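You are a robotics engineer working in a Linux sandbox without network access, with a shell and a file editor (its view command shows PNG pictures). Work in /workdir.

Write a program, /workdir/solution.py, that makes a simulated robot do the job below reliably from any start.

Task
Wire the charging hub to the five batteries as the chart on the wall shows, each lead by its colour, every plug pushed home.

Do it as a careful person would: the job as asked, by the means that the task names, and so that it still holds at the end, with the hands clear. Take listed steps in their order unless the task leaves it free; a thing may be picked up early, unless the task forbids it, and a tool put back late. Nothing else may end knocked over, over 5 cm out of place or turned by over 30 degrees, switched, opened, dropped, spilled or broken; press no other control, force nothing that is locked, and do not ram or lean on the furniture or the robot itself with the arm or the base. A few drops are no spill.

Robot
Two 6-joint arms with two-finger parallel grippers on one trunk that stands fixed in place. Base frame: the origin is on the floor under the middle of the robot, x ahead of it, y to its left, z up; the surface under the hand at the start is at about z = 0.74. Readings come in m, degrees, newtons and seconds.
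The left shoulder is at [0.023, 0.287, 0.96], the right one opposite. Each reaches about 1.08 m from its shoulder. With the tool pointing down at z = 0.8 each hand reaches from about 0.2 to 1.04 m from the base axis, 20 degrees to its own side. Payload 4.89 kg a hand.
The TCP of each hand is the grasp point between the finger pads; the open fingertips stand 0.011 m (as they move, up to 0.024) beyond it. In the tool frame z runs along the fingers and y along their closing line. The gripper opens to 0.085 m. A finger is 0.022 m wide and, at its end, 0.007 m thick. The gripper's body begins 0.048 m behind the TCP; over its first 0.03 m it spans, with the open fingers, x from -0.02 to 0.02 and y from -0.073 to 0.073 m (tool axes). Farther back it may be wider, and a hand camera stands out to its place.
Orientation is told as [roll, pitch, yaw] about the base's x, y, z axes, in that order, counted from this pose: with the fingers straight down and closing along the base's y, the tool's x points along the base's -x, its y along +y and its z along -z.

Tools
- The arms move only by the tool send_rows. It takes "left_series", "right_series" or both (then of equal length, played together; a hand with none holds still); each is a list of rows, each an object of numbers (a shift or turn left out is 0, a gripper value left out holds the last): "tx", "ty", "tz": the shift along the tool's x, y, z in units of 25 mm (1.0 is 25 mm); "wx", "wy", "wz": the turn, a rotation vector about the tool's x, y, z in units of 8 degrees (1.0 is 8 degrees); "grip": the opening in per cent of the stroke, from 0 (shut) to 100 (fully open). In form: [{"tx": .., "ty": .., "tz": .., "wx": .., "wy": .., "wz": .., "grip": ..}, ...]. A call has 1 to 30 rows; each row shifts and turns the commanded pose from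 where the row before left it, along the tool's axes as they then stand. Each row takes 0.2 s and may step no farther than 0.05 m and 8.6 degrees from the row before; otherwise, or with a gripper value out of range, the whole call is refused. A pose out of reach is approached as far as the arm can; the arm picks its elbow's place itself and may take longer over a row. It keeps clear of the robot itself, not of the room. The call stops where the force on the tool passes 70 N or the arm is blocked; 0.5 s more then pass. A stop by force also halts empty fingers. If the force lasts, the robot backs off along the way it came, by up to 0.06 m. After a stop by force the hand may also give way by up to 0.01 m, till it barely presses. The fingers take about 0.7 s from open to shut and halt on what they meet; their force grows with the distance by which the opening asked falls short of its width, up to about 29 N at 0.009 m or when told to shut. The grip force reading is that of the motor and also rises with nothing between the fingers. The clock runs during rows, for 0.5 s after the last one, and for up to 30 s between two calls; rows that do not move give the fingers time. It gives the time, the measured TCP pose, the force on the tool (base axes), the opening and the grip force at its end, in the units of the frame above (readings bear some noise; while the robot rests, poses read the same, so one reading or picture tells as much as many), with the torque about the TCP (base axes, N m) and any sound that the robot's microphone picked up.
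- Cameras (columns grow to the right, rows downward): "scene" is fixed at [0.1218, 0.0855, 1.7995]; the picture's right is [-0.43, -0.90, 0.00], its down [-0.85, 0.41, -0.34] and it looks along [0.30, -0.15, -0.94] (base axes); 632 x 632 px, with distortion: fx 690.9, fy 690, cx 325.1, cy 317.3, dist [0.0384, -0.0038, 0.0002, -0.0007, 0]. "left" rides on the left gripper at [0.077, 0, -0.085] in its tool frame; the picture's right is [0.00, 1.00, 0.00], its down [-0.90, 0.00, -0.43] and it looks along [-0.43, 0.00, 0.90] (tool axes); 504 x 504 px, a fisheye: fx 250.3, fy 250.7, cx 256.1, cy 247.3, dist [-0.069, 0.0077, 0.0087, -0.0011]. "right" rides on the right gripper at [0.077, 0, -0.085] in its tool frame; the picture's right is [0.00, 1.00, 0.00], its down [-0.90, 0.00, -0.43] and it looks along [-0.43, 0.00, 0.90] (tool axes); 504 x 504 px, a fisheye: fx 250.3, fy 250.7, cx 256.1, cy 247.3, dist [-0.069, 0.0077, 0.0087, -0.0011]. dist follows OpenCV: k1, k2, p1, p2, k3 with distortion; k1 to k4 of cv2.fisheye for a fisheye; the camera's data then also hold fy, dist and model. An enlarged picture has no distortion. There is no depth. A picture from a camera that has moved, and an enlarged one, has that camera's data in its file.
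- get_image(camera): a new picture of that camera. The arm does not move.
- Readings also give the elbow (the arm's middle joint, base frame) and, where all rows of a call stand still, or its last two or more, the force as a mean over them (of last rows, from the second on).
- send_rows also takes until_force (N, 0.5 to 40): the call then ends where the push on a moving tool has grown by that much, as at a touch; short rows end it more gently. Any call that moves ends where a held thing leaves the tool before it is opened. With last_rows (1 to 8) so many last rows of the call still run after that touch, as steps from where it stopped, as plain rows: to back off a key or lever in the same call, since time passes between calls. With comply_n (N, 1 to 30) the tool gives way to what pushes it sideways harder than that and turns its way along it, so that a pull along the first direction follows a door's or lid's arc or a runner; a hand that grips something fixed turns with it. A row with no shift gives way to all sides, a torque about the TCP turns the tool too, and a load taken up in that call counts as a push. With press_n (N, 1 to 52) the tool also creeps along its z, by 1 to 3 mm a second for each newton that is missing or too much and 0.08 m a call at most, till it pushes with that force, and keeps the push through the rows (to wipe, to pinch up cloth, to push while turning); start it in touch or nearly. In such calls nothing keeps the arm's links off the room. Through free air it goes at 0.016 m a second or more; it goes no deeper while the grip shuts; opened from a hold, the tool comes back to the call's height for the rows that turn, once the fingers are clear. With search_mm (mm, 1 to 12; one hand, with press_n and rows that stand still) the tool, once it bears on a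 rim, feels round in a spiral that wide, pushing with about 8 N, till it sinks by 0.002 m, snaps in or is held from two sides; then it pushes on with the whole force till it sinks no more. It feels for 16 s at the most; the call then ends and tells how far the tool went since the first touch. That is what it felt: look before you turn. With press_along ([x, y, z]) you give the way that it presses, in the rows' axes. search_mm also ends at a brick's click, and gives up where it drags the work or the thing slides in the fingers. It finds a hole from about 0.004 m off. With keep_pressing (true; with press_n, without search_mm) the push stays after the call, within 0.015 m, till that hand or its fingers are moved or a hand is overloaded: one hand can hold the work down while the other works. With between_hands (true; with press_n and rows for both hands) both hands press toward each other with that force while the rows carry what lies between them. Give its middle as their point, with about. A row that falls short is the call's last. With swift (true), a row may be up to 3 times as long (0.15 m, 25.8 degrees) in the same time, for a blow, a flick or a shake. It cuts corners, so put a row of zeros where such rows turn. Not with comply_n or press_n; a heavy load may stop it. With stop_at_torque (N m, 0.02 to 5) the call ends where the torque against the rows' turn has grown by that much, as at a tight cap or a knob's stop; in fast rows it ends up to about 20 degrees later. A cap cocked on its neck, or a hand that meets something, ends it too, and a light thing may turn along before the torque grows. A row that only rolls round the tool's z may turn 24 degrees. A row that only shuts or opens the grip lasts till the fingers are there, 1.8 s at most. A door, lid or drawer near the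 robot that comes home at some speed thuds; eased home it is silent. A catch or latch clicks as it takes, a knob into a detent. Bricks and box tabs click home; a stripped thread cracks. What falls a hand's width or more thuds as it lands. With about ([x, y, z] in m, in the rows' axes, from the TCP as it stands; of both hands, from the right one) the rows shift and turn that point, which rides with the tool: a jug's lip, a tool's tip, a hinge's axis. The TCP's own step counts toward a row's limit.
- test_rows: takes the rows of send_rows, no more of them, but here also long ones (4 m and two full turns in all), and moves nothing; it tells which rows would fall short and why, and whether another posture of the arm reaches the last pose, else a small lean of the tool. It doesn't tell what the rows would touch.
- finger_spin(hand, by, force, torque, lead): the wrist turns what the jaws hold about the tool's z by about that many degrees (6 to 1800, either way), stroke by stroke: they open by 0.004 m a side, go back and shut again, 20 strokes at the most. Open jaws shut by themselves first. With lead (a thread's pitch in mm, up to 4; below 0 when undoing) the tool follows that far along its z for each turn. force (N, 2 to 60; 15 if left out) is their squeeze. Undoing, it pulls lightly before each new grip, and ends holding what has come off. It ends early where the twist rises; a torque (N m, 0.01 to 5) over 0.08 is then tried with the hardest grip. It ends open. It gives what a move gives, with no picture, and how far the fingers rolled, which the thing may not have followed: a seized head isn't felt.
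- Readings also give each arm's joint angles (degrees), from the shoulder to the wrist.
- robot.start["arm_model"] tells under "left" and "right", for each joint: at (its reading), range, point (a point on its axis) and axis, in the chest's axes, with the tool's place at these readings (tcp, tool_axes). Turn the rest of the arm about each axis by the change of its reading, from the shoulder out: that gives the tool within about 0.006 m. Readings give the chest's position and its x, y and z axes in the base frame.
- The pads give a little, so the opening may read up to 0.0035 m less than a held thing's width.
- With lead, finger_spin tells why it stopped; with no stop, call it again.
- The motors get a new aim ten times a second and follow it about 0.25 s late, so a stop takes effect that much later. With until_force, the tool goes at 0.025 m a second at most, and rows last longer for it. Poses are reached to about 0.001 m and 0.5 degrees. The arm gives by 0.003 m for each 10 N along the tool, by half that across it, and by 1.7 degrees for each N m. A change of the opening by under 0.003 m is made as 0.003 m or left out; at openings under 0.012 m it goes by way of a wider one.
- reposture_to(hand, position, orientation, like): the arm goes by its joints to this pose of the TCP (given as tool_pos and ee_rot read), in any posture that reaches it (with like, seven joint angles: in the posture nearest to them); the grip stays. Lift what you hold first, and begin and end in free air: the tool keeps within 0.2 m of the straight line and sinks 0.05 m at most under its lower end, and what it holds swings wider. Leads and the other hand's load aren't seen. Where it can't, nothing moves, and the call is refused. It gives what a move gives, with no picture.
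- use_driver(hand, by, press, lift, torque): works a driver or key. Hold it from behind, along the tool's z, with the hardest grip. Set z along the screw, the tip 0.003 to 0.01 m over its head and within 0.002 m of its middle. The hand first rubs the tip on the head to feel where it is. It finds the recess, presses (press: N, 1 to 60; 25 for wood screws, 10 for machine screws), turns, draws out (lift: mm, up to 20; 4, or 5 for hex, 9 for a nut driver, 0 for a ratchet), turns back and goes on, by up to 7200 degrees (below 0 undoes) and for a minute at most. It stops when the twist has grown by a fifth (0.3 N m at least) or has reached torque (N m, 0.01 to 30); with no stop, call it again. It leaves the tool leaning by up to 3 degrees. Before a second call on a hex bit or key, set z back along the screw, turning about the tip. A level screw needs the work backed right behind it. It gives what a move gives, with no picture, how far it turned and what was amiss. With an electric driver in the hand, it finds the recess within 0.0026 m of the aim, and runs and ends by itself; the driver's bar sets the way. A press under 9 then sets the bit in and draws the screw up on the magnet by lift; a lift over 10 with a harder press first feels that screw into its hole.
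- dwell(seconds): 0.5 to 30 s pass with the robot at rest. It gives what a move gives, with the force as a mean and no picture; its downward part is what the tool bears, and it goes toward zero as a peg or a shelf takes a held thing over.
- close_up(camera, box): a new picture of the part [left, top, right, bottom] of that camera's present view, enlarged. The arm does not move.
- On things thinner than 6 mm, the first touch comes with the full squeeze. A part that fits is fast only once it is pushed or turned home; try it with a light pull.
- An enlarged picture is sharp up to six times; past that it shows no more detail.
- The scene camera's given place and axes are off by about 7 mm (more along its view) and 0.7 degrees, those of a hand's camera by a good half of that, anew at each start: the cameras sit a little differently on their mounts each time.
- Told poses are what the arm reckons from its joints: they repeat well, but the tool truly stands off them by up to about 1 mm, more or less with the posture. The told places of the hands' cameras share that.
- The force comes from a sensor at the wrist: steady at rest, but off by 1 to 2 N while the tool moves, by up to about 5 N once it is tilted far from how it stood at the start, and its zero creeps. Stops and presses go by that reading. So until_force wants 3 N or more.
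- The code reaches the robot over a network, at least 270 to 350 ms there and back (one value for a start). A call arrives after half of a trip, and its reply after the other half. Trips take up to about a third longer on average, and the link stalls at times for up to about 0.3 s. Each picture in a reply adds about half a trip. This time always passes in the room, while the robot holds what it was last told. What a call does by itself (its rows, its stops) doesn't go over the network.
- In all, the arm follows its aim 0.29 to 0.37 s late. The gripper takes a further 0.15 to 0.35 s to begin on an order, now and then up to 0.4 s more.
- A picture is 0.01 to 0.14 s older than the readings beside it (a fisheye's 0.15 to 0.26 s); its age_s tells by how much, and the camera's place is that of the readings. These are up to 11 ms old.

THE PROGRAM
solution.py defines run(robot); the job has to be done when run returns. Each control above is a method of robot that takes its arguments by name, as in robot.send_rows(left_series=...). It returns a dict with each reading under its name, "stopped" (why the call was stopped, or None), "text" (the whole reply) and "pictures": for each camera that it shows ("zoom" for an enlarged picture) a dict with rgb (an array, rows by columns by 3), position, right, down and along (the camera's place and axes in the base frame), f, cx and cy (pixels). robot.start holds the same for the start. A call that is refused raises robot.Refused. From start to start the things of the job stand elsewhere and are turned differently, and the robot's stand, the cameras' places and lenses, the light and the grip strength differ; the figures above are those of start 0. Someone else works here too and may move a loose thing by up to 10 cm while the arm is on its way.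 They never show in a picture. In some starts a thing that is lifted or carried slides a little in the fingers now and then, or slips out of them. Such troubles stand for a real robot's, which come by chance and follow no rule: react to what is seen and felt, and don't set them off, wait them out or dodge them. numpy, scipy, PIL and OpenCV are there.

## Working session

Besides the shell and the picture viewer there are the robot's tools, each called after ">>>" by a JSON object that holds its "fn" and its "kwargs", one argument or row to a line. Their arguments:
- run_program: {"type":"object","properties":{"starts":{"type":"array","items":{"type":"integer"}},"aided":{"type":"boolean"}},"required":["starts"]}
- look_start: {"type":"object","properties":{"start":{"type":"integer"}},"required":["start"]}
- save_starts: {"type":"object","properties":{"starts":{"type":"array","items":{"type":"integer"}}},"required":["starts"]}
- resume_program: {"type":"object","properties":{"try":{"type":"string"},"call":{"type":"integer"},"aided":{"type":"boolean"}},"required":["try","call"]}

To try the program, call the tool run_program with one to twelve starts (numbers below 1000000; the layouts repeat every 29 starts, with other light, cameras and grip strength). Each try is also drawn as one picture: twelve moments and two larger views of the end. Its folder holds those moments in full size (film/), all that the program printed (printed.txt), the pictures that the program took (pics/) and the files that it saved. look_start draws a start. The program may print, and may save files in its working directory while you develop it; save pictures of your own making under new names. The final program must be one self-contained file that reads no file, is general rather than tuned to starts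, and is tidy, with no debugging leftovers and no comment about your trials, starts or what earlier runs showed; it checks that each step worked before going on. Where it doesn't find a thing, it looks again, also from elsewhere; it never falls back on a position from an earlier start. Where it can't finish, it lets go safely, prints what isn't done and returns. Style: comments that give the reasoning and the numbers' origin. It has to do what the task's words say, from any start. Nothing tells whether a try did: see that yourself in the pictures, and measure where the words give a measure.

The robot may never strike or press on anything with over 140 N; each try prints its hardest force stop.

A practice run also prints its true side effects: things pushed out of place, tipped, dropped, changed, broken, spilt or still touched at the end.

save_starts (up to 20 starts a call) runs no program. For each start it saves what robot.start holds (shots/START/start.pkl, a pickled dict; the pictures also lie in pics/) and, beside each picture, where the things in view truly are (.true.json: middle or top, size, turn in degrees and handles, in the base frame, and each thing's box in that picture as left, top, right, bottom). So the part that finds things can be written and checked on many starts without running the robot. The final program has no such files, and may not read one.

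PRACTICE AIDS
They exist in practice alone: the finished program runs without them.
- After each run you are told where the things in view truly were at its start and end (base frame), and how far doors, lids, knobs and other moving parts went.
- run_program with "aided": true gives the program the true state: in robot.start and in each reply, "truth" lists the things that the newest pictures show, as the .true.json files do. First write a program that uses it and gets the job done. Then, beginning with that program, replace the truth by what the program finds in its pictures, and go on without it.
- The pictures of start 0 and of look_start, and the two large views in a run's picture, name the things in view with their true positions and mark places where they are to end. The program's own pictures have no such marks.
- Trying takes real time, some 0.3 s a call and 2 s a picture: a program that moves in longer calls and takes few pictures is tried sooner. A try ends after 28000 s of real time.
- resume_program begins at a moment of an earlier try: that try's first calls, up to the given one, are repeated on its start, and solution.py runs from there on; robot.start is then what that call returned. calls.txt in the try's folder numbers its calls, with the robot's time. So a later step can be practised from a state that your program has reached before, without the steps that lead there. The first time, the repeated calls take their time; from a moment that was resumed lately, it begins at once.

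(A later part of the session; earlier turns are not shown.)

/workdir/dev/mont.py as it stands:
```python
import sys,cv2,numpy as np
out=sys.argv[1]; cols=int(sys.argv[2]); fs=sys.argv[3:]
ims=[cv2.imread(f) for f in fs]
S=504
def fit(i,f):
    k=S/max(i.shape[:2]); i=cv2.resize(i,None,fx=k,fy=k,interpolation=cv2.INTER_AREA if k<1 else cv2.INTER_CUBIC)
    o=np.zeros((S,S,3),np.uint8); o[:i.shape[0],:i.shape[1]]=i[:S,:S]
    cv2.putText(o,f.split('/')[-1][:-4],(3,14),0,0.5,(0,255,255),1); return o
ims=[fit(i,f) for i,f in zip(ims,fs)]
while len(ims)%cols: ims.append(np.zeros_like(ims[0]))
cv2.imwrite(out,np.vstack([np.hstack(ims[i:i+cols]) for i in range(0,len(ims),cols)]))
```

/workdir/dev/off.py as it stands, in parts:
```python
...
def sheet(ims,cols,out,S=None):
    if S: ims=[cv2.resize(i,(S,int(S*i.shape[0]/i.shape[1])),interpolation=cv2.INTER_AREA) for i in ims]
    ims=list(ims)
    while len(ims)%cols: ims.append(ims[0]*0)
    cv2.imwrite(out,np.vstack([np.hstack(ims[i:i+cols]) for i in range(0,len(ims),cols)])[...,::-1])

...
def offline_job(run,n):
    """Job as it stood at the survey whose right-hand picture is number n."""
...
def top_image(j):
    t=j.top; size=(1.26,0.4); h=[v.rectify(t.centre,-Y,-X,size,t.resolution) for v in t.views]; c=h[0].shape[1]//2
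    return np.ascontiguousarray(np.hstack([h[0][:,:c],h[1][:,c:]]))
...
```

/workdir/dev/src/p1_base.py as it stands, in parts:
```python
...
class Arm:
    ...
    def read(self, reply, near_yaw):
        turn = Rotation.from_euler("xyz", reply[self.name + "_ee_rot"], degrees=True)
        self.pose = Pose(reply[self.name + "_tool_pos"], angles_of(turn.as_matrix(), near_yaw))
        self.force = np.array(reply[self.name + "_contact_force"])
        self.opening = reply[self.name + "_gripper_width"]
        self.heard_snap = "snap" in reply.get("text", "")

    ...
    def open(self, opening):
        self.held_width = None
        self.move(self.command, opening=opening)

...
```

```bash
cd /workdir && head -24 runs/018_start27/printed.txt | cut -c1-200; sed -n 1,40p dev/e7.py | cut -c1-170 | head -5; grep -l -i "drag" dev/e*.py
```

```text
DRAG green small plug (-0.04, 0.04) heading -86.0 lean -20 press 0.0025 {} reach True
   touch [ 0.0002 -0.0006 -0.    ]
   F [-2.1 -0.9  7.7]
   [call 8 t 14.1] STOPPED stopped in row 5 (right hand): the held thing left the tool; the commanded pose is now the measured one
    False [-0.0124  0.0119 -0.0002] F [-0.2 -1.2  2.9]
   moved [-0.006  0.004  0.   ] heading -85.0 90 [0.74, 0.749]
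DRAG blue small plug (0.05, 0.06) heading -90.0 lean -30 press 0.0025 {} reach True
   touch [-0.0001 -0.0003 -0.0001]
   F [ 0.3 -0.4  8.5]
   [call 16 t 28.3] STOPPED stopped in row 7 (right hand): the held thing left the tool; the commanded pose is now the measured one
    False [ 0.0176  0.0203 -0.0025] F [-0.6 -1.9  1. ]
   moved [0.005 0.008 0.   ] heading -85.0 90 [0.74, 0.749]
DRAG yellow small plug (-0.05, 0.07) heading -83.0 lean 0 press 0.0025 {'until_force': 20} reach True
   touch [-0.0001  0.0001  0.    ]
   F [-1.3 -0.3  6.6]
   [call 24 t 43.6] STOPPED stopped in row 9 (right hand): the held thing left the tool; the commanded pose is now the measured one
    False [-0.0194  0.0285 -0.0003] F [0.1 0.9 2. ]
   moved [-0.01  0.01  0.  ] heading -82.0 90 [0.74, 0.749]
DRAG red small plug (-0.05, -0.05) heading -82.0 lean 0 press 0.0025 {'until_force': 20} reach True
   touch [ 0.0002 -0.0003  0.    ]
   F [-1.1 -0.1  6.6]
   [call 32 t 57.8] STOPPED stopped in row 10 (right hand): the held thing left the tool; the commanded pose is now the measured one
    False [-0.0248 -0.0253 -0.0029] F [0.1 0.3 0. ]
   moved [-0.007 -0.006  0.   ] heading -86.0 90 [0.74, 0.749]
def run(robot):
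    robot=Spy(robot)
    arms={k:Arm(robot,k.hand) for k in KINDS}
    rough={k:spot_station(View(robot.start['pictures'][a.name],a.mount_error),k) for k,a in arms.items()}
    print('rough',[v for v in rough.values()])
dev/e4.py
dev/e5.py
dev/e9.py
```

```bash
cd /workdir && cat > /tmp/t.py <<'EOF'
exec(open('/workdir/dev/off.py').read())
ims=[]
for run,n in(('013_start23',37),('013_start23',40),('013_start23',43),('013_start23',73),('013_start23',105)):
    j,loose=offline_job(run,n); im=top_image(j)
    ims.append(im[30:,100:760])
ims.append(cv2.resize(cv2.imread(glob.glob('/workdir/runs/013_start23/film/05*')[0])[...,::-1],ims[0].shape[1::-1]))
sheet(ims,2,'/workdir/v/a.png')
EOF
python /tmp/t.py; ls runs/013_start23/film; python dev/mont.py v/b.png 3 runs/013_start23/film/0[4-9]*
```

```text
00_0s.png
01_37s.png
02_75s.png
03_117s.png
04_170s.png
05_241s.png
06_370s.png
07_510s.png
08_668s.png
09_784s.png
10_918s.png
11_1022s.png
```

View /workdir/v/a.png

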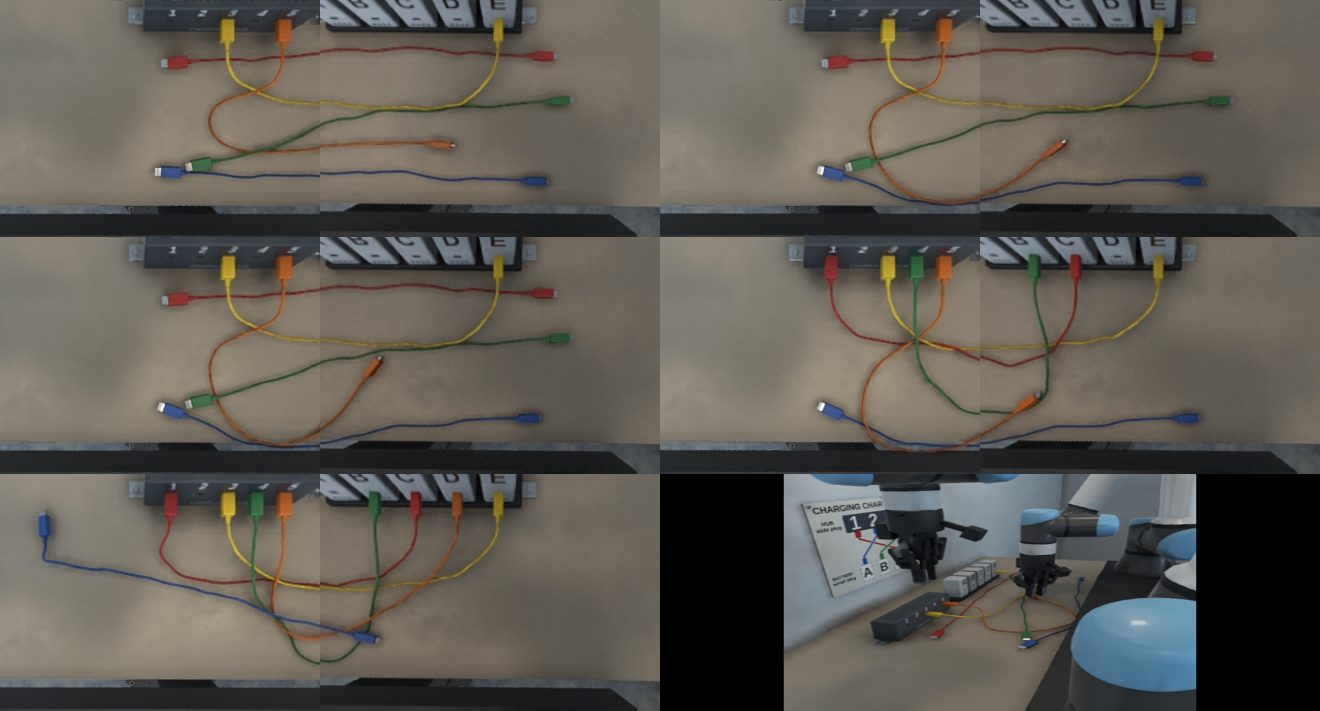

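```bash
cd /workdir && ls && ls dev dev/src && wc -l dev/src/* && cat dev/build.sh && cat dev/src/p1_base.py
```

```text
__pycache__
dev
montage.py
pics
runs
shots
solution.py
start0
v
dev:
brief.sh
build.sh
dbg.py
dbg0.py
e1.py
e10.py
e11.py
e2.py
e3.py
e4.py
e5.py
e6.py
e7.py
e8.py
e9.py
explib.py
mont.py
off.py
pushes.py
src
src_011
stations.pkl

dev/src:
p1_base.py
p2_station.py
p3_plugs.py
p4_job.py
  354 dev/src/p1_base.py
  136 dev/src/p2_station.py
  304 dev/src/p3_plugs.py
  634 dev/src/p4_job.py
 1428 total
#!/bin/bash
# build.sh [extra files]: solution.py = the parts (+ debugging or experiment files)
cd /workdir; cat dev/src/p*.py "$@" > solution.py; python -m py_compile solution.py
"""Wire the charging hub to the five batteries as the chart on the wall shows.

The hands first find both rows of ports, which also calibrates their cameras,
and read the chart.  Then the program loops: it looks over the bench, picks the
plug that is best done next, frees it if need be, grips it, measures how it
sits in the fingers, pushes it home and checks that it is home.

Lengths are in metres, angles in degrees, forces in newtons.  Sizes of hub,
batteries and plugs are measured from enlarged pictures; sizes of the gripper
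come from the robot's description.
"""
from collections import Counter, namedtuple
from dataclasses import dataclass, replace
from functools import lru_cache
from itertools import islice

import cv2
import numpy as np
from scipy.optimize import least_squares
from scipy.spatial.transform import Rotation

X, Y, Z = np.eye(3)

# --- The robot ---------------------------------------------------------------
ROW_SHIFT, ROW_TURN = 0.025, 8.0    # units of a row
MAX_ROWS = 30
STROKE = 0.0853                     # opening at grip 100
FINGERTIP = 0.024                   # nearly shut fingers end this far beyond the TCP
PAD_HALF_WIDTH, PAD_THICKNESS = 0.011, 0.007
CAMERA_PLACE = np.array([0.077, 0.0, -0.085])
WRIST_DISTANCE = 0.24               # from the TCP back to the wrist's joints
# The nearly shut gripper, as felt by touch: height above the fingertips, how far
# it stands out there beyond a pad's face, and its half width along the tool's x.
GRIPPER_OUTLINE = ((0.0, 0.020, 0.039, 0.051, 0.072, 0.090),
                   (0.007, 0.015, 0.020, 0.032, 0.046, 0.055),
                   (0.011, 0.0145, 0.0145, 0.0145, 0.0175, 0.020))
FINGERS_DOWN = np.diag([-1.0, 1.0, -1.0])

# --- The things --------------------------------------------------------------
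BENCH_GUESS = 0.74                  # as told; corrected once the ports are found
PORT_HEIGHT = 0.036                 # of every port's middle above the bench
BODY_LENGTH, BODY_THICKNESS, BODY_ROUNDING = 0.030, 0.009, 0.002    # of both kinds of plug
SLEEVE_LENGTH, SLEEVE_RADII = 0.010, (0.0037, 0.0025)
BLADE_THICKNESS = 0.004
CORD_LENGTH, CORD_RADIUS = 0.5, 0.00175

# A kind of plug, with the station that takes it.  The station is a box (length
# along the row, depth, height); a port is a frame round a hole, each given as
# (width, height), and shades are the grey levels of face, frame and hole.
Kind = namedtuple("Kind", "name hand width blade max_tilt labels pitch box frame hole shades")
WIDE = Kind("wide", "left", 0.017, 0.009, 10.0, "12345", 0.038, (0.220, 0.050, 0.062),
            (0.0143, 0.0070), (0.0130, 0.0057), (45, 100, 25))
SMALL = Kind("small", "right", 0.013, 0.006, 13.0, "ABCDE", 0.056, (0.266, 0.042, 0.084),
             (0.0110, 0.0055), (0.0097, 0.0042), (110, 75, 15))
KINDS = (WIDE, SMALL)

# Colours as log(R/G) + i log(B/G), counted from the bench's own colour, so that
# a camera's exposure and colour cast drop out.  GREY is anything colourless.
COLOURS = {"red": 0.74 + 0.08j, "orange": 0.49 - 0.42j, "yellow": 0.09 - 0.88j,
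           "green": -0.55 - 0.28j, "blue": -0.44 + 0.61j}
GREY = -0.10 + 0.13j

# --- The way of working ------------------------------------------------------
GRIP_PLACE = 0.021      # pads' middle behind the body's front: 6 mm of room at the port
GRIP_PLAY = 0.003       # on either side of a plug before the fingers shut
TRAVEL_HEIGHT = 0.125   # TCP above the bench: fingertips 17 mm above the batteries
NEAR_FACE = 0.065       # an upright hand can't grip a plug that lies nearer to the ports
TOUCH = 4.0             # the least force that the wrist tells from its noise, and a bit
MAX_STEPS = 70          # ten plugs, and room for freeing them and for second tries


class GiveUp(Exception):
    """Something that the whole job needs could not be found."""


# --- Geometry ----------------------------------------------------------------
def unit(vector):
    return vector / max(np.linalg.norm(vector), 1e-9)


def turned(yaw, tilt=0.0, lean=0.0):
    """Axes (as columns) that head along yaw, rolled by tilt, nose up by lean."""
    return Rotation.from_euler("ZXY", [yaw, tilt, -lean], degrees=True).as_matrix()


def angles_of(axes, near_yaw=0.0):
    """The inverse of turned(), with the yaw taken within 180 of near_yaw."""
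    yaw, tilt, pitch = Rotation.from_matrix(axes).as_euler("ZXY", degrees=True)
    return np.array([near_yaw + (yaw - near_yaw + 180) % 360 - 180, tilt, -pitch])


def plane_grid(size, resolution):
    """Coordinates of the pixels of a centred picture: to the right, downward."""
    counts = np.round(np.array(size) / resolution / 2).astype(int)
    return np.meshgrid(*(np.arange(-n, n + 1) * resolution for n in counts))


class Pose:
    """A place of the TCP with the tool's yaw, tilt and lean.

    Yaw is where a held plug points, with the camera behind it.  Lean tips the
    top of the tool back toward the camera, tilt tips it to the right.
    """

    def __init__(self, position, angles=(0.0, 0.0, 0.0)):
        self.position = np.array(position, float)
        self.angles = np.array(angles, float)
        self.axes = turned(*self.angles) @ FINGERS_DOWN

    def shifted(self, shift):
        return Pose(self.position + shift, self.angles)

    def at_height(self, z):
        return self.shifted((z - self.position[2]) * Z)

    def point(self, local):
        return self.position + np.asarray(local) @ self.axes.T

    def gap(self, other):
        """A distance between poses, with a degree counted as a millimetre."""
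        return (np.linalg.norm(self.position - other.position)
                + 0.001 * np.linalg.norm(self.angles - other.angles))


ORIGIN = Pose((0.0, 0.0, 0.0))


def looking_at(target, distance, yaw, slant, tilt=0.0):
    """The pose whose camera sees the target at this slant from straight down.

    The target comes to lie 21 degrees off the tool's z: near the middle of the
    picture, and clear of the fingertips, which begin at 31.
    """
    pose = Pose(target, (yaw, tilt, slant - 21.0))
    sight = np.array([-np.sin(np.radians(21.0)), 0.0, np.cos(np.radians(21.0))])
    return pose.shifted(-pose.axes @ (CAMERA_PLACE + distance * sight))


# --- Pictures ----------------------------------------------------------------
class View:
    """A picture with its camera, put right by the error of the camera's mount."""

    def __init__(self, picture, mount_error, bench_chroma=0j):
        self.picture, self.rgb, self.bench_chroma = picture, picture["rgb"], bench_chroma
        told = np.array([picture["right"], picture["down"], picture["along"]])
        self.origin = picture["position"] + mount_error[:3] @ told
        self.axes = Rotation.from_rotvec(mount_error[3:]).as_matrix().T @ told
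        self.focal = np.array([picture["f"], picture.get("fy", picture["f"])])
        self.centre = np.array([picture["cx"], picture["cy"]])

    def project(self, points):
        local = (np.asarray(points) - self.origin) @ self.axes.T
        across, along = local[..., :2], local[..., 2:]
        if self.picture.get("model") == "fisheye":
            radius = np.maximum(np.linalg.norm(across, axis=-1, keepdims=True), 1e-9)
            angle = np.arctan2(radius, along)
            bent = angle * np.polyval([*self.picture["dist"][::-1], 1.0], angle ** 2)
            return across * bent / radius * self.focal + self.centre
        return across / np.maximum(along, 1e-6) * self.focal + self.centre

    def pixel_size(self, point):
        return np.linalg.norm(point - self.origin) / self.focal[0]

    def onto_plane(self, point, axis, level):
        """Where the line of sight through a point meets the plane axis . p = level."""
        sight = point - self.origin
        return self.origin + sight * (level - self.origin @ axis) / (sight @ axis)

    def rectify(self, centre, right, down, size, resolution):
        """The picture as if it were painted on a plane and seen square on."""
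        a, b = plane_grid(size, resolution)
        pixels = self.project(centre + a[..., None] * right + b[..., None] * down)
        return cv2.remap(self.rgb, pixels.astype(np.float32), None, cv2.INTER_LINEAR)


def chroma(rgb):
    log = np.log(rgb.astype(np.float32) + 8)    # the 8 tames the noise of dark parts
    return log[..., 0] - log[..., 1] + 1j * (log[..., 2] - log[..., 1])


def colour_strengths(rgb, bench_chroma):
    """For each lead colour a picture that is about 1 on it and 0 elsewhere."""
    tint = chroma(rgb) - bench_chroma
    references = np.array(list(COLOURS.values()), np.complex64)[:, None, None]
    nearest = (tint * np.conj(references / abs(references))).real.argmax(0)
    strength = np.minimum((tint / references).real, ((tint - GREY) / (references - GREY)).real)
    return {colour: np.where(nearest == i, strength[i].clip(0), 0).astype(np.float32)
            for i, colour in enumerate(COLOURS)}


def best_match(scores):
    """The highest score and its place (right, down) from the middle, in pixels."""
    row, column = np.unravel_index(scores.argmax(), scores.shape)
    place = np.array([column, row], float)
    for axis, line, index in ((0, scores[row], column), (1, scores[:, column], row)):
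        if 0 < index < len(line) - 1:
            before, peak, after = line[index - 1:index + 2]
            place[axis] += 0.5 * (before - after) / min(before - 2 * peak + after, -1e-9)
    return float(scores[row, column]), place - (np.array(scores.shape[::-1]) - 1) / 2


# --- Arms --------------------------------------------------------------------
class Arm:
    """One arm with its gripper and camera.

    pose is what the arm last reported.  command is where it has been sent,
    which is what rows count from; the two differ while the tool presses.
    """

    def __init__(self, robot, name):
        self.robot, self.name = robot, name
        self.side = 1 if name == "left" else -1
        self.shoulder = np.add(robot.start["chest position"],
                               robot.start["arm_model"][name]["point"][0])
        self.mount_error = np.zeros(6)
        self.bench_chroma = 0j
        self.held_width = None
        self.read(robot.start, 0.0)
        self.command = self.pose
        lens = robot.start["pictures"][name]
        self.lens_axes = np.array([lens["right"], lens["down"], lens["along"]]) @ self.pose.axes

    def read(self, reply, near_yaw):
        turn = Rotation.from_euler("xyz", reply[self.name + "_ee_rot"], degrees=True)
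        self.pose = Pose(reply[self.name + "_tool_pos"], angles_of(turn.as_matrix(), near_yaw))
        self.force = np.array(reply[self.name + "_contact_force"])
        self.opening = reply[self.name + "_gripper_width"]
        self.heard_snap = "snap" in reply.get("text", "")

    def follow(self, reply, poses):
        """Take in the reply to rows that led through the poses; true if it got there."""
        start, goal = self.command, poses[-1]
        self.read(reply, poses[len(poses) // 2].angles[0])
        miss = self.pose.position - goal.position
        arrived = (np.linalg.norm(miss) < 0.008
                   and max(abs(self.pose.angles - goal.angles)) < 3 and not reply["stopped"])
        if reply["stopped"] and "lies on the row's line" in reply["stopped"]:
            nearest = min([start, *poses], key=lambda pose: pose.gap(self.pose))
            line = unit(goal.position - start.position)
            self.command = nearest.shifted(line * (line @ (self.pose.position - nearest.position)))
        elif arrived and np.linalg.norm(self.force) > 3:
            self.command = goal
        elif arrived and goal.gap(self.pose) < 0.003:
            # Half of a small miss is the arm's scatter, half an error of this bookkeeping.
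            self.command = Pose(goal.position + miss / 2, (goal.angles + self.pose.angles) / 2)
        else:       # stopped, or out of reach: the robot counts on from where the tool is
            self.command = self.pose
        return arrived

    def steps(self, path, step=0.045, swing=7.0):
        """The path cut into poses that are no more than a row apart."""
        poses = []
        for start, goal in zip([self.command, *path], path):
            way, turn = goal.position - start.position, goal.angles - start.angles
            count = int(max(np.linalg.norm(way) / step, np.linalg.norm(turn) / swing)) + 1
            poses += [Pose(start.position + share * way, start.angles + share * turn)
                      for share in np.arange(1, count + 1) / count]
        return poses

    def rows(self, poses):
        rows = []
        for last, pose in zip([self.command, *poses], poses):
            shift = (pose.position - last.position) @ last.axes / ROW_SHIFT
            turn = Rotation.from_matrix(last.axes.T @ pose.axes).as_rotvec(degrees=True) / ROW_TURN
            rows.append(dict(zip(("tx", "ty", "tz", "wx", "wy", "wz"), map(float, (*shift, *turn)))))
        return rows

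    def move(self, *path, opening=None, step=0.045, **options):
        """Go through the poses; true if the arm got to the last one."""
        return play({self: self.steps(path, step)}, opening, **options)

    def shift(self, way, **options):
        return self.move(self.command.shifted(way), **options)

    def relax(self):
        """Stop pressing on whatever the tool touches."""
        if np.linalg.norm(self.force) > TOUCH:
            self.move(self.pose)

    def open(self, opening):
        self.held_width = None
        self.move(self.command, opening=opening)

    def close(self):
        self.move(self.command, opening=0.0)
        self.held_width = self.opening

    @property
    def holds(self):
        """Whether the fingers are still as far apart as when they shut."""
        return self.held_width is not None and abs(self.opening - self.held_width) < 0.003

    def has_room(self, pose):
        """Whether the wrist stays clear of the robot's shoulder and trunk.

        The limits are those at which test_rows begins to refuse; this is only
        a quick filter, and can_reach has the last word.
        """
        wrist = pose.point([0.0, 0.0, -WRIST_DISTANCE])
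        return 0.278 < np.hypot(*(wrist - self.shoulder)[:2]) < 0.74 and wrist[0] > 0.225

    def can_reach(self, *path):
        rows = self.rows(self.steps(path, 0.15, 30.0))
        reply = self.robot.test_rows(**{self.name + "_series": rows})
        return not any("fall short" in key for key in reply)

    def look(self):
        picture = self.robot.get_image(camera=self.name)["pictures"][self.name]
        return View(picture, self.mount_error, self.bench_chroma)

    def zoom(self, point, radius):
        """An enlarged picture of all that lies within the radius of a point."""
        right, down, along = self.lens_axes @ self.pose.axes.T
        lens = dict(self.robot.start["pictures"][self.name], right=right, down=down,
                    along=along, position=self.pose.point(CAMERA_PLACE))
        view = View(lens, self.mount_error)
        half = np.clip(radius / view.pixel_size(point), 42, 200)    # 42 px: six times
        middle = np.clip(view.project(point), half, view.rgb.shape[0] - half)
        box = [int(v) for v in (*(middle - half), *(middle + half))]
        picture = self.robot.close_up(camera=self.name, box=box)["pictures"]["zoom"]
        return View(picture, self.mount_error, self.bench_chroma)


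def play(steps, opening=None, **options):
    """Lead one or both arms through their poses; true if they all got there."""
    count = max(map(len, steps.values()))
    for first in range(0, count, MAX_ROWS):
        numbers = range(first, min(first + MAX_ROWS, count))
        part = {arm: [poses[min(n, len(poses) - 1)] for n in numbers] for arm, poses in steps.items()}
        series = {arm.name + "_series": arm.rows(poses) for arm, poses in part.items()}
        if opening is not None:
            for rows in series.values():
                rows[0]["grip"] = float(np.clip(100 * opening / STROKE, 0, 100))
        reply = next(iter(steps)).robot.send_rows(**series, **options)
        if not all([arm.follow(reply, poses) for arm, poses in part.items()]):
            return False
    return True


def move_together(paths, opening=None):
    return play({arm: arm.steps(path) for arm, path in paths.items()}, opening)


def gripper_points(opening):
    """Points on the fingers, their links and the camera, in the tool's axes."""
    heights = np.linspace(0, GRIPPER_OUTLINE[0][-1], 13)
    across = np.interp(heights, GRIPPER_OUTLINE[0], GRIPPER_OUTLINE[1]) + opening / 2
    along = np.interp(heights, GRIPPER_OUTLINE[0], GRIPPER_OUTLINE[2])
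    fingers = [(i * x, j * y, FINGERTIP - h) for h, x, y in zip(heights, along, across)
               for i in (-1, 0, 1) for j in np.linspace(-1, 1, 9)]
    camera = [(x, y, -0.072) for x in (0.055, 0.085, 0.115) for y in (-0.022, 0.0, 0.022)]
    return np.array(fingers + camera)
```

```bash
cd /workdir && cat dev/src/p4_job.py | head -420
```

```text
# --- The job -----------------------------------------------------------------
def standing_on(level, point, angles, opening):
    """The pose whose z runs through the point, with a fingertip on the level."""
    pose = Pose(point, angles)
    corners = pose.point([(i * PAD_HALF_WIDTH, j * (opening / 2 + PAD_THICKNESS), FINGERTIP)
                          for i in (-1, 1) for j in (-1, 1)])
    return pose.shifted((level - corners[:, 2].min()) / pose.axes[2, 2] * pose.axes[:, 2])


def holding(held, front, heading):
    """The pose that lays a held plug (given at ORIGIN) level, its front at a place."""
    turn = turned(heading) @ held.axes.T
    return Pose(front - turn @ held.front, angles_of(turn, heading))


def gripped(plug, pose):
    """The plug, given at ORIGIN, once the fingers have shut on it at this pose.

    The pads centre it and turn it square to them.  Tilted pads roll it only
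    part of the way, since its edges stick on them; half way is a first guess.
    """
    held = plug.carried(pose, ORIGIN)
    return replace(held, front=held.front * (1, 0, 1), axes=turned(0, -pose.angles[1] / 2, held.pitch))


def other_end(key):
    return key[0], SMALL if key[1] is WIDE else WIDE


class Job:
    def __init__(self, robot):
        self.robot = robot
        self.arms = {kind: Arm(robot, kind.hand) for kind in KINDS}
        self.bench = BENCH_GUESS
        self.ports = {}             # kind: its five ports
        self.middle = None          # half way between the two middle ports
        self.chart = {}             # (colour, kind): port number
        self.plugged = set()        # the (colour, kind) that sit in their ports
        self.home = set()           # those that the last inspection found pushed home
        self.tries = Counter()      # steps spent on each plug
        self.misses = Counter()     # failures to grip it since it was last moved
        self.tippings = Counter()   # times that it had to be tipped off its side
        self.top = None             # the latest TopView of the bench

    # Getting to know the place

    def find_ports(self):
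        """Find both rows of ports and calibrate each hand's camera on its row."""
        # Sights are (distance, yaw, slant, tilt).  Turns about all three axes tell a
        # shifted camera from shifted ports, two distances tell it from a turned one.
        first_sights = [(0.22, 0, 47, 0), (0.22, 0, 38, 0), (0.22, 0, 30, 0)]
        sights = [(0.20, 35, 45, 0), (0.17, 0, 30, 0), (0.20, -35, 45, 0), (0.20, 0, 38, -22),
                  (0.27, 0, 42, 0), (0.20, 0, 38, 22), (0.18, 0, 42, 0), (0.19, -35, 33, 0),
                  (0.19, 35, 33, 0), (0.26, 0, 30, 0), (0.19, 0, 30, 22), (0.19, 0, 30, -22)]
        for x, y in ((None, None), (0.50, 0.15), (0.60, 0.25), (0.45, 0.30)):
            if x:
                move_together({arm: [arm.command.at_height(1.0), Pose((x, arm.side * y, 1.05))]
                               for arm in self.arms.values()}, STROKE)
            rough = {kind: spot_station(arm.look(), kind)
                     for kind, arm in self.arms.items() if kind not in self.ports}
            middles = {kind: find_port_row(views[0], kind, rough[kind])
                       for kind, views in self.view_rows(rough, first_sights, 1).items()}
            for kind, views in self.view_rows(middles, sights, 6).items():
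                result = adjust_ports(views, kind, middles[kind])
                if result:
                    self.ports[kind], self.arms[kind].mount_error = result
            if len(self.ports) == len(KINDS):
                self.middle = np.mean([ports[2] for ports in self.ports.values()], axis=0)
                self.bench = self.middle[2] - PORT_HEIGHT
                return
        raise GiveUp("the ports of hub and batteries were not found")

    def view_rows(self, middles, sights, count):
        """Pictures of each row from the first few sights that its arm has room for.

        A single one is a first search and shows all, several are enlarged.
        """
        poses, views = {}, {}
        for kind, middle in middles.items():
            candidates = [] if middle is None else [looking_at(middle, *sight) for sight in sights]
            poses[kind] = [pose for pose in candidates if self.arms[kind].has_room(pose)][:count]
        for number in range(max(map(len, poses.values()), default=0)):
            arms = {kind: self.arms[kind] for kind in poses if number < len(poses[kind])}
            move_together({arm: [poses[kind][number]] for kind, arm in arms.items()}, STROKE)
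            for kind, arm in arms.items():
                view = arm.look() if count == 1 else arm.zoom(middles[kind], 2 * kind.pitch + 0.01)
                views.setdefault(kind, []).append(view)
        return views

    def learn_colours(self):
        """Take the bench's colour as each camera sees it."""
        self.withdraw()
        for kind, arm in self.arms.items():
            patch = self.ports[kind][2] - 0.12 * X - PORT_HEIGHT * Z
            tint = chroma(arm.look().rectify(patch, -Y, -X, (0.4, 0.2), 0.004))
            arm.bench_chroma = np.median(tint.real) + 1j * np.median(tint.imag)

    def find_chart(self):
        """Read the chart, which hangs on the wall 0.16 m behind the ports."""
        arm = self.arms[WIDE if self.middle[1] > 0 else SMALL]
        for aside, up, distance in ((0, 0.2, 0.38), (0, 0.25, 0.46), (-0.1, 0.2, 0.38), (0.1, 0.2, 0.38)):
            centre = self.middle + (0.16, aside, up)
            pose = looking_at(centre, distance, 0, 45)
            self.make_room(arm, pose)
            arm.move(pose, opening=STROKE)
            self.chart = read_chart(arm.zoom(centre, 0.24), centre)
            if self.chart:
                return
        raise GiveUp("the chart could not be read")

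    def seated(self, key):
        """A plug as it sits when it is home."""
        row = self.ports[key[1]]
        along = row[0] - row[-1]
        return Plug(*key, row[self.chart[key]], turned(np.degrees(np.arctan2(-along[0], along[1]))))

    def anchor(self, key):
        """Where a plug's cord is fixed, if the lead's other end is plugged in."""
        return self.seated(other_end(key)).tail if other_end(key) in self.plugged else None

    # Looking at the leads

    def survey(self, **lookout):
        """The plugs that lie loose on the bench; also notes which sit in their ports."""
        self.withdraw(**lookout)
        level = self.bench + 0.006      # between the tops of cords and of plugs
        self.top = TopView([arm.look() for arm in self.arms.values()],
                           (self.middle[0] - 0.11, self.middle[1], level), (1.26, 0.4), 0.0015)
        in_port = {}
        for key in self.chart:
            body = [self.top.shows_at(self.seated(key).ahead(-back)) for back in (0.008, 0.016, 0.024)]
            if (np.median(self.top.sample(self.top.strength[key[0]], body)) > 0.5) != (key in self.plugged):
                self.check_port(key)    # a tug on its cord may have pulled it out
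            if key in self.plugged:
                in_port[key] = body[1]
        loose = []
        for colour in COLOURS:
            wanted = [kind for kind in KINDS if (colour, kind) not in self.plugged]
            plugs = [plug for plug in (self.top.plugs(colour) if wanted else [])
                     if all(np.linalg.norm(plug.middle - place) > 0.02
                            for key, place in in_port.items() if key[0] == colour)][:len(wanted)]
            if len(plugs) == len(wanted):
                plugs.sort(key=lambda plug: (plug.kind is SMALL, -plug.front[1]))
                plugs = [replace(plug, kind=kind) for plug, kind in zip(plugs, wanted)]
            loose += plugs
        return loose

    def hidden_plugs(self):
        """Stand-ins for plugs that don't show, placed where their cords are lost."""
        plugs = []
        for key in self.chart:
            if key not in self.plugged and other_end(key) in self.plugged:
                for place in self.top.trace_cord(self.seated(other_end(key)))[-1:]:
                    axes = turned(place.heading + 180)
                    plugs.append(Plug(*key, place.point + (BODY_LENGTH + SLEEVE_LENGTH) * axes[:, 0], axes))
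        return plugs

    def examine(self, arm, plug):
        """The plug as an enlarged picture shows it, with that picture from above."""
        view = arm.zoom(plug.middle, 0.045)
        top = TopView([view], np.append(plug.middle[:2], self.bench + 0.006), (0.12, 0.12), 0.001)
        rough = min(top.plugs(plug.colour), default=None,
                    key=lambda seen: np.linalg.norm(seen.front - plug.front))
        kinds = [kind for kind in KINDS if (plug.colour, kind) not in self.plugged]
        return rough and fit_loose_plug(view, rough, kinds, self.bench), top

    def check_port(self, key):
        """The plug as it sits in its port, or None.

        The guess is a plug that has stopped before its snap, 3 mm short; from
        there its reflection in the hub's face doesn't mislead the fit.
        """
        guess = self.seated(key).moved(-0.0035 * X)
        plug, share = Outline(self.arms[key[1]].zoom(guess.middle, 0.035), guess).fit(guess, IN_PORT)
        if share < 0.35:
            self.plugged.discard(key)
            return None
        self.plugged.add(key)
        return plug

    def inspect(self):
        """Look closely at all ports; gives the plugs that sit there but aren't home."""
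        self.withdraw()
        move_together({arm: [looking_at(self.ports[kind][2], 0.2, 0, 28)]
                       for kind, arm in self.arms.items()}, STROKE)
        plugs = [plug for plug in map(self.check_port, self.chart) if plug]
        self.home = {plug.key for plug in plugs
                     if self.seated(plug.key).front[0] - plug.front[0] < 0.0012}    # of 3 mm of snap
        return [plug for plug in plugs if plug.key not in self.home]

    # Planning

    def clearance(self, pose, opening):
        """How far the gripper stays from hub, batteries and plugs in their ports."""
        boxes = []      # x from, x to, middle y, half length, height
        for kind, ports in self.ports.items():
            length, depth, height = kind.box
            x, y, _ = ports[2]
            boxes.append((x, x + depth, y, length / 2, height))
            if kind is SMALL:       # the batteries stand in a low tray
                boxes.append((x - 0.005, x + depth, y, length / 2 + 0.012, 0.012))
        for key in self.plugged:
            x, y, _ = self.seated(key).front
            boxes.append((x - 0.045, x, y, 0.009, PORT_HEIGHT + BODY_THICKNESS / 2))
        x, y, z = pose.point(gripper_points(opening)).T
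        return min(np.max([near - x, x - far, abs(y - middle) - half, z - self.bench - top], axis=0).min()
                   for near, far, middle, half, top in boxes)

    def fitting_poses(self, arm, point, yaws, slants, opening):
        """Poses with these yaws and (tilt, lean) that take the fingers down round a point."""
        for tilt, lean in slants:
            for yaw in yaws:
                # A leaning pad grips with its rear corner, so it stands farther forward.
                place = point + 0.0002 * lean * turned(yaw)[:, 0]
                pose = standing_on(self.bench, place, (yaw, tilt, lean), opening)
                if arm.has_room(pose) and self.clearance(pose, opening) > 0.0025:
                    yield pose

    def grips(self, plug, top=None):
        """The ways (arm, pose) to pick a plug up, the best first.

        Tilting the hand clears hub and batteries, tilting or leaning it keeps
        the wrist off the shoulder.  But a tilt lifts one finger: past max_tilt,
        or with the other one standing on a cord, it squeezes the plug out.  Only
        the full tilt lifts that finger over a cord on its own side.
        """
        blocked, cord_at_left, cord_at_right = top.crowding(plug) if top else (False,) * 3
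        if blocked:
            return []
        slants, tilt = [(0, 0)], plug.kind.max_tilt
        if cord_at_left != cord_at_right:
            slants += [(tilt if cord_at_left else -tilt, 0)]
        elif not cord_at_left:
            slants += [(share * tilt, 0) for share in (0.55, -0.55, 1, -1)]
            slants += [(tilt, lean) for lean in (14, 27) for tilt in (0, 8, -8)]
        yaws, sign = [plug.heading], np.sign(plug.heading)
        if abs(plug.heading) > 120:
            # The last joint ends near half a turn: go round the other way, or stay
            # 10 degrees short, which the play between the fingers allows.
            yaws += [plug.heading - sign * less for less in (360, 10, 350)]
        arms = self.arms[plug.kind], self.arms[other_end(plug.key)[1]]
        return [(arm, pose) for arm in arms for pose in self.fitting_poses(
            arm, plug.ahead(-GRIP_PLACE), yaws, slants, plug.kind.width + 2 * GRIP_PLAY)]

    def distance_to_face(self, plug):
        """From the plug to the nearer of hub and batteries, if it lies before one."""
        return min([ports[2][0] - plug.middle[0] for kind, ports in self.ports.items()
                    if abs(plug.middle[1] - ports[2][1]) < kind.box[0] / 2 + 0.035], default=1.0)

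    def urgency(self, plug, loose):
        """How good it is to take this plug next; the weights only rank the reasons.

        Worst is to plug in above a loose plug, which the cord would then bury.
        Next come a plug that has first to be freed, and one whose cord would
        lift another loose lead.  Of the rest, those near the ports go first, and
        a lead is finished before its free end is dragged about any further.
        """
        def buries(upper, lower):
            ahead, aside, _ = self.seated(upper.key).front - lower.ahead(-GRIP_PLACE)
            return (upper is not lower and abs(aside) < 0.04) * np.interp(ahead, (0.08, 0.2), (1, 0))

        score = (2 * sum(buries(other, plug) for other in loose) + 1.5 * (self.anchor(plug.key) is not None)
                 + 8 * (plug.middle[0] - self.middle[0]) - 0.7 * self.tries[plug.key])
        grips = self.grips(plug, self.top)
        if not grips:
            return score - (2 if self.distance_to_face(plug) < NEAR_FACE else 5)
        arm, pose = grips[0]
        lifts = [length for colour, length in self.top.covers(plug).items()
                 if any(other.colour == colour for other in loose)]
        return (score - 8 * sum(buries(plug, other) for other in loose)
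                - np.interp(min(lifts, default=1.0), (0.05, 0.15), (3, 0))
                - 3 * (arm is not self.arms[plug.kind]) - 0.04 * abs(pose.angles[1:]).sum()
                - any(self.top.crowding(plug)))

    def free_places(self, plug):
        """Places on the bench where the plug would be easy to grip, the best first."""
        x, y = np.meshgrid(self.middle[0] - np.arange(0.085, 0.21, 0.015),     # the edge is at 0.26
                           self.middle[1] + np.arange(-0.42, 0.42, 0.015))
        places = np.column_stack([x.ravel(), y.ravel(), np.full(x.size, self.bench + BODY_THICKNESS / 2)])
        clutter = cv2.GaussianBlur(self.top.foreign(plug.colour), (0, 0), 0.014 / self.top.resolution)
        costs = 3 * self.top.sample(clutter, places) + np.linalg.norm(places - plug.middle, axis=1)
        anchor = self.anchor(plug.key)
        return [place for place in places[np.argsort(costs)]
                if self.arms[plug.kind].has_room(Pose(place - 0.02 * X))
                and (anchor is None or 0.4 < np.linalg.norm(place - anchor) / CORD_LENGTH < 0.88)]

    # Moving

    def raised(self, pose):
        return pose.at_height(max(pose.position[2], self.bench + TRAVEL_HEIGHT))

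    def withdraw(self, back=0.07, out=0.12, height=0.23):
        """Lift both hands clear, to where each sees its half of the bench."""
        paths = {}
        for kind, arm in self.arms.items():
            x, y, _ = self.ports[kind][2]
            lookout = Pose((x - back, y + arm.side * out, self.bench + height))
            if arm.command.gap(lookout) > 0.01:
                paths[arm] = [self.raised(arm.command), lookout]
        if paths:
            move_together(paths)

    def make_room(self, arm, pose):
        """Send the other hand outward if this one is to come within 0.32 m of it."""
        other = next(other for other in self.arms.values() if other is not arm)
        lack = 0.34 - other.side * (other.command.position[1] - pose.position[1])
        if lack > 0.02:
            other.shift(lack * other.side * Y)

    def go_over(self, arm, pose, opening):
        """Take an empty hand to travel height over a pose, if it can go down there."""
        self.make_room(arm, pose)
        path = self.raised(arm.command), self.raised(pose)
        return arm.can_reach(*path, pose) and arm.move(*path, opening=opening)

    def touch_down(self, arm, pose, beyond=0.004):
        """Go down to a pose by feel; gives how far above it the fingers met something."""
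        down = pose.axes[:, 2]
        if not arm.move(self.raised(pose), pose.shifted(-0.03 * down), pose.shifted(-0.016 * down)):
            return np.inf
        arm.move(pose.shifted(beyond * down), step=0.0018, until_force=TOUCH)
        return arm.pose.position[2] - pose.position[2]

    def let_go(self, arm, opening):
        """Open no wider than that, so as not to touch a neighbour, and leave upward."""
        arm.open(opening)
        clear = arm.command.shifted(-0.02 * arm.command.axes[:, 2])
        arm.move(clear, self.raised(clear))

    def carry(self, arm, held, goal):
        """Take a held plug over the top to a pose; true if it is still held there."""
        self.make_room(arm, goal)
        start, over = self.raised(arm.command), self.raised(goal)
        if not (arm.holds and arm.can_reach(start, over, goal)):
            return False
        anchor = self.anchor(held.key)
        if anchor is None or np.linalg.norm(goal.position - anchor) < 0.7 * CORD_LENGTH:
            return arm.move(start, over, goal, goal) and arm.holds
        # Little slack is left: go the last 0.1 m by feel, in case the cord is caught.
        near = next(pose for pose in arm.steps([start, over])
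                    if np.linalg.norm(pose.position - over.position) < 0.1)
        return arm.move(start, near) and arm.move(over, goal, goal, until_force=12) and arm.holds

    # Handling loose plugs

    def pick_up(self, plug):
        """Grip and lift a plug: (arm, the plug as held at ORIGIN), or None.

        The hand closes only on a plug that it has just seen from above, for the
        survey is coarse and someone may have moved the plug since.
        """
        key, arm, top = plug.key, None, None
        for _ in range(4):
            for next_arm, pose in self.grips(plug, top)[:6]:
                if next_arm is arm and arm.command.gap(self.raised(pose)) < 0.03:
                    if arm.can_reach(self.raised(pose), pose):
                        return self.close_on(arm, plug, pose, cord_beside=any(top.crowding(plug)))
                    continue
                if arm not in (None, next_arm):
                    self.withdraw()
                if self.go_over(next_arm, pose, plug.kind.width + 2 * GRIP_PLAY):
                    arm = next_arm
                    break
            else:
                self.misses[key] += 1   # no way to grip it: a second try would be no use
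                return None
            plug, top = self.examine(arm, plug)
            if plug is None:
                return None
        return None

    def close_on(self, arm, plug, pose, cord_beside):
        """Go down and grip; the opening tells whether plug, and nothing else, is held."""
        width, opening = plug.kind.width, plug.kind.width + 2 * GRIP_PLAY
        upright = not pose.angles[1:].any()
        if abs(arm.opening - opening) > 0.002:
            arm.open(opening)
        height = self.touch_down(arm, pose)
        if height < (0.0055 if upright else 0.002):     # upright fingers may stand on a cord
            may_pinch = upright and height < 0.003
            if not (may_pinch and cord_beside):
                arm.close()
            if may_pinch and (cord_beside or arm.opening > width + 0.0009):
                arm.move(arm.command.shifted(0.0045 * Z), opening=opening)      # above any cord
                arm.close()
            if min(abs(arm.opening - width), abs(arm.opening - BODY_THICKNESS)) < 0.0015:
                held = gripped(plug, arm.pose)
                # Backing off slackens the cord and draws the blade from under others.
                clear = arm.command.shifted(-0.02 * pose.axes[:, 2])
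                back = clear.shifted(-0.015 * turned(plug.heading)[:, 0])
                clear = back if self.clearance(back, width) > 0.002 else clear
                arm.move(clear, self.raised(clear))
                return arm, held
        self.let_go(arm, opening)
        return None

    def put_down(self, arm, held, plug):
        """Lay a held plug on a free place near where it lay, or else back there."""
        on_its_side = arm.held_width < BODY_THICKNESS + 0.0015
        heading = np.clip(plug.heading, -110, 110)      # well within the last joint's range
        for middle in [*self.free_places(plug)[:3], np.append(plug.middle[:2], self.bench + 0.005)]:
            pose = holding(held, middle + BODY_LENGTH / 2 * turned(heading)[:, 0], heading)
            if self.clearance(pose, 0.03) > 0.002 and self.carry(arm, held, pose.shifted(0.016 * Z)):
                arm.shift(-0.02 * Z, step=0.0018, until_force=TOUCH)
                if on_its_side:
                    self.tip_over(arm, plug, heading)
                break
        self.let_go(arm, max(arm.opening, held.kind.width + 2 * GRIP_PLAY))

    def tip_over(self, arm, plug, heading):
        """Lay a plug flat that stands on its side between the fingers.

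        A fingertip sweeps across, just higher than a flat plug.  A twisted cord
        turns the plug back, so each time it is tipped the other way.
        """
        self.tippings[plug.colour] += 1
        opening, side = 0.02, (-1) ** self.tippings[plug.colour]
        arm.open(opening)
        pose = standing_on(self.bench + BODY_THICKNESS + 0.0012, arm.command.point(0.02 * Z),
                           (heading, 0, 0), opening)
```

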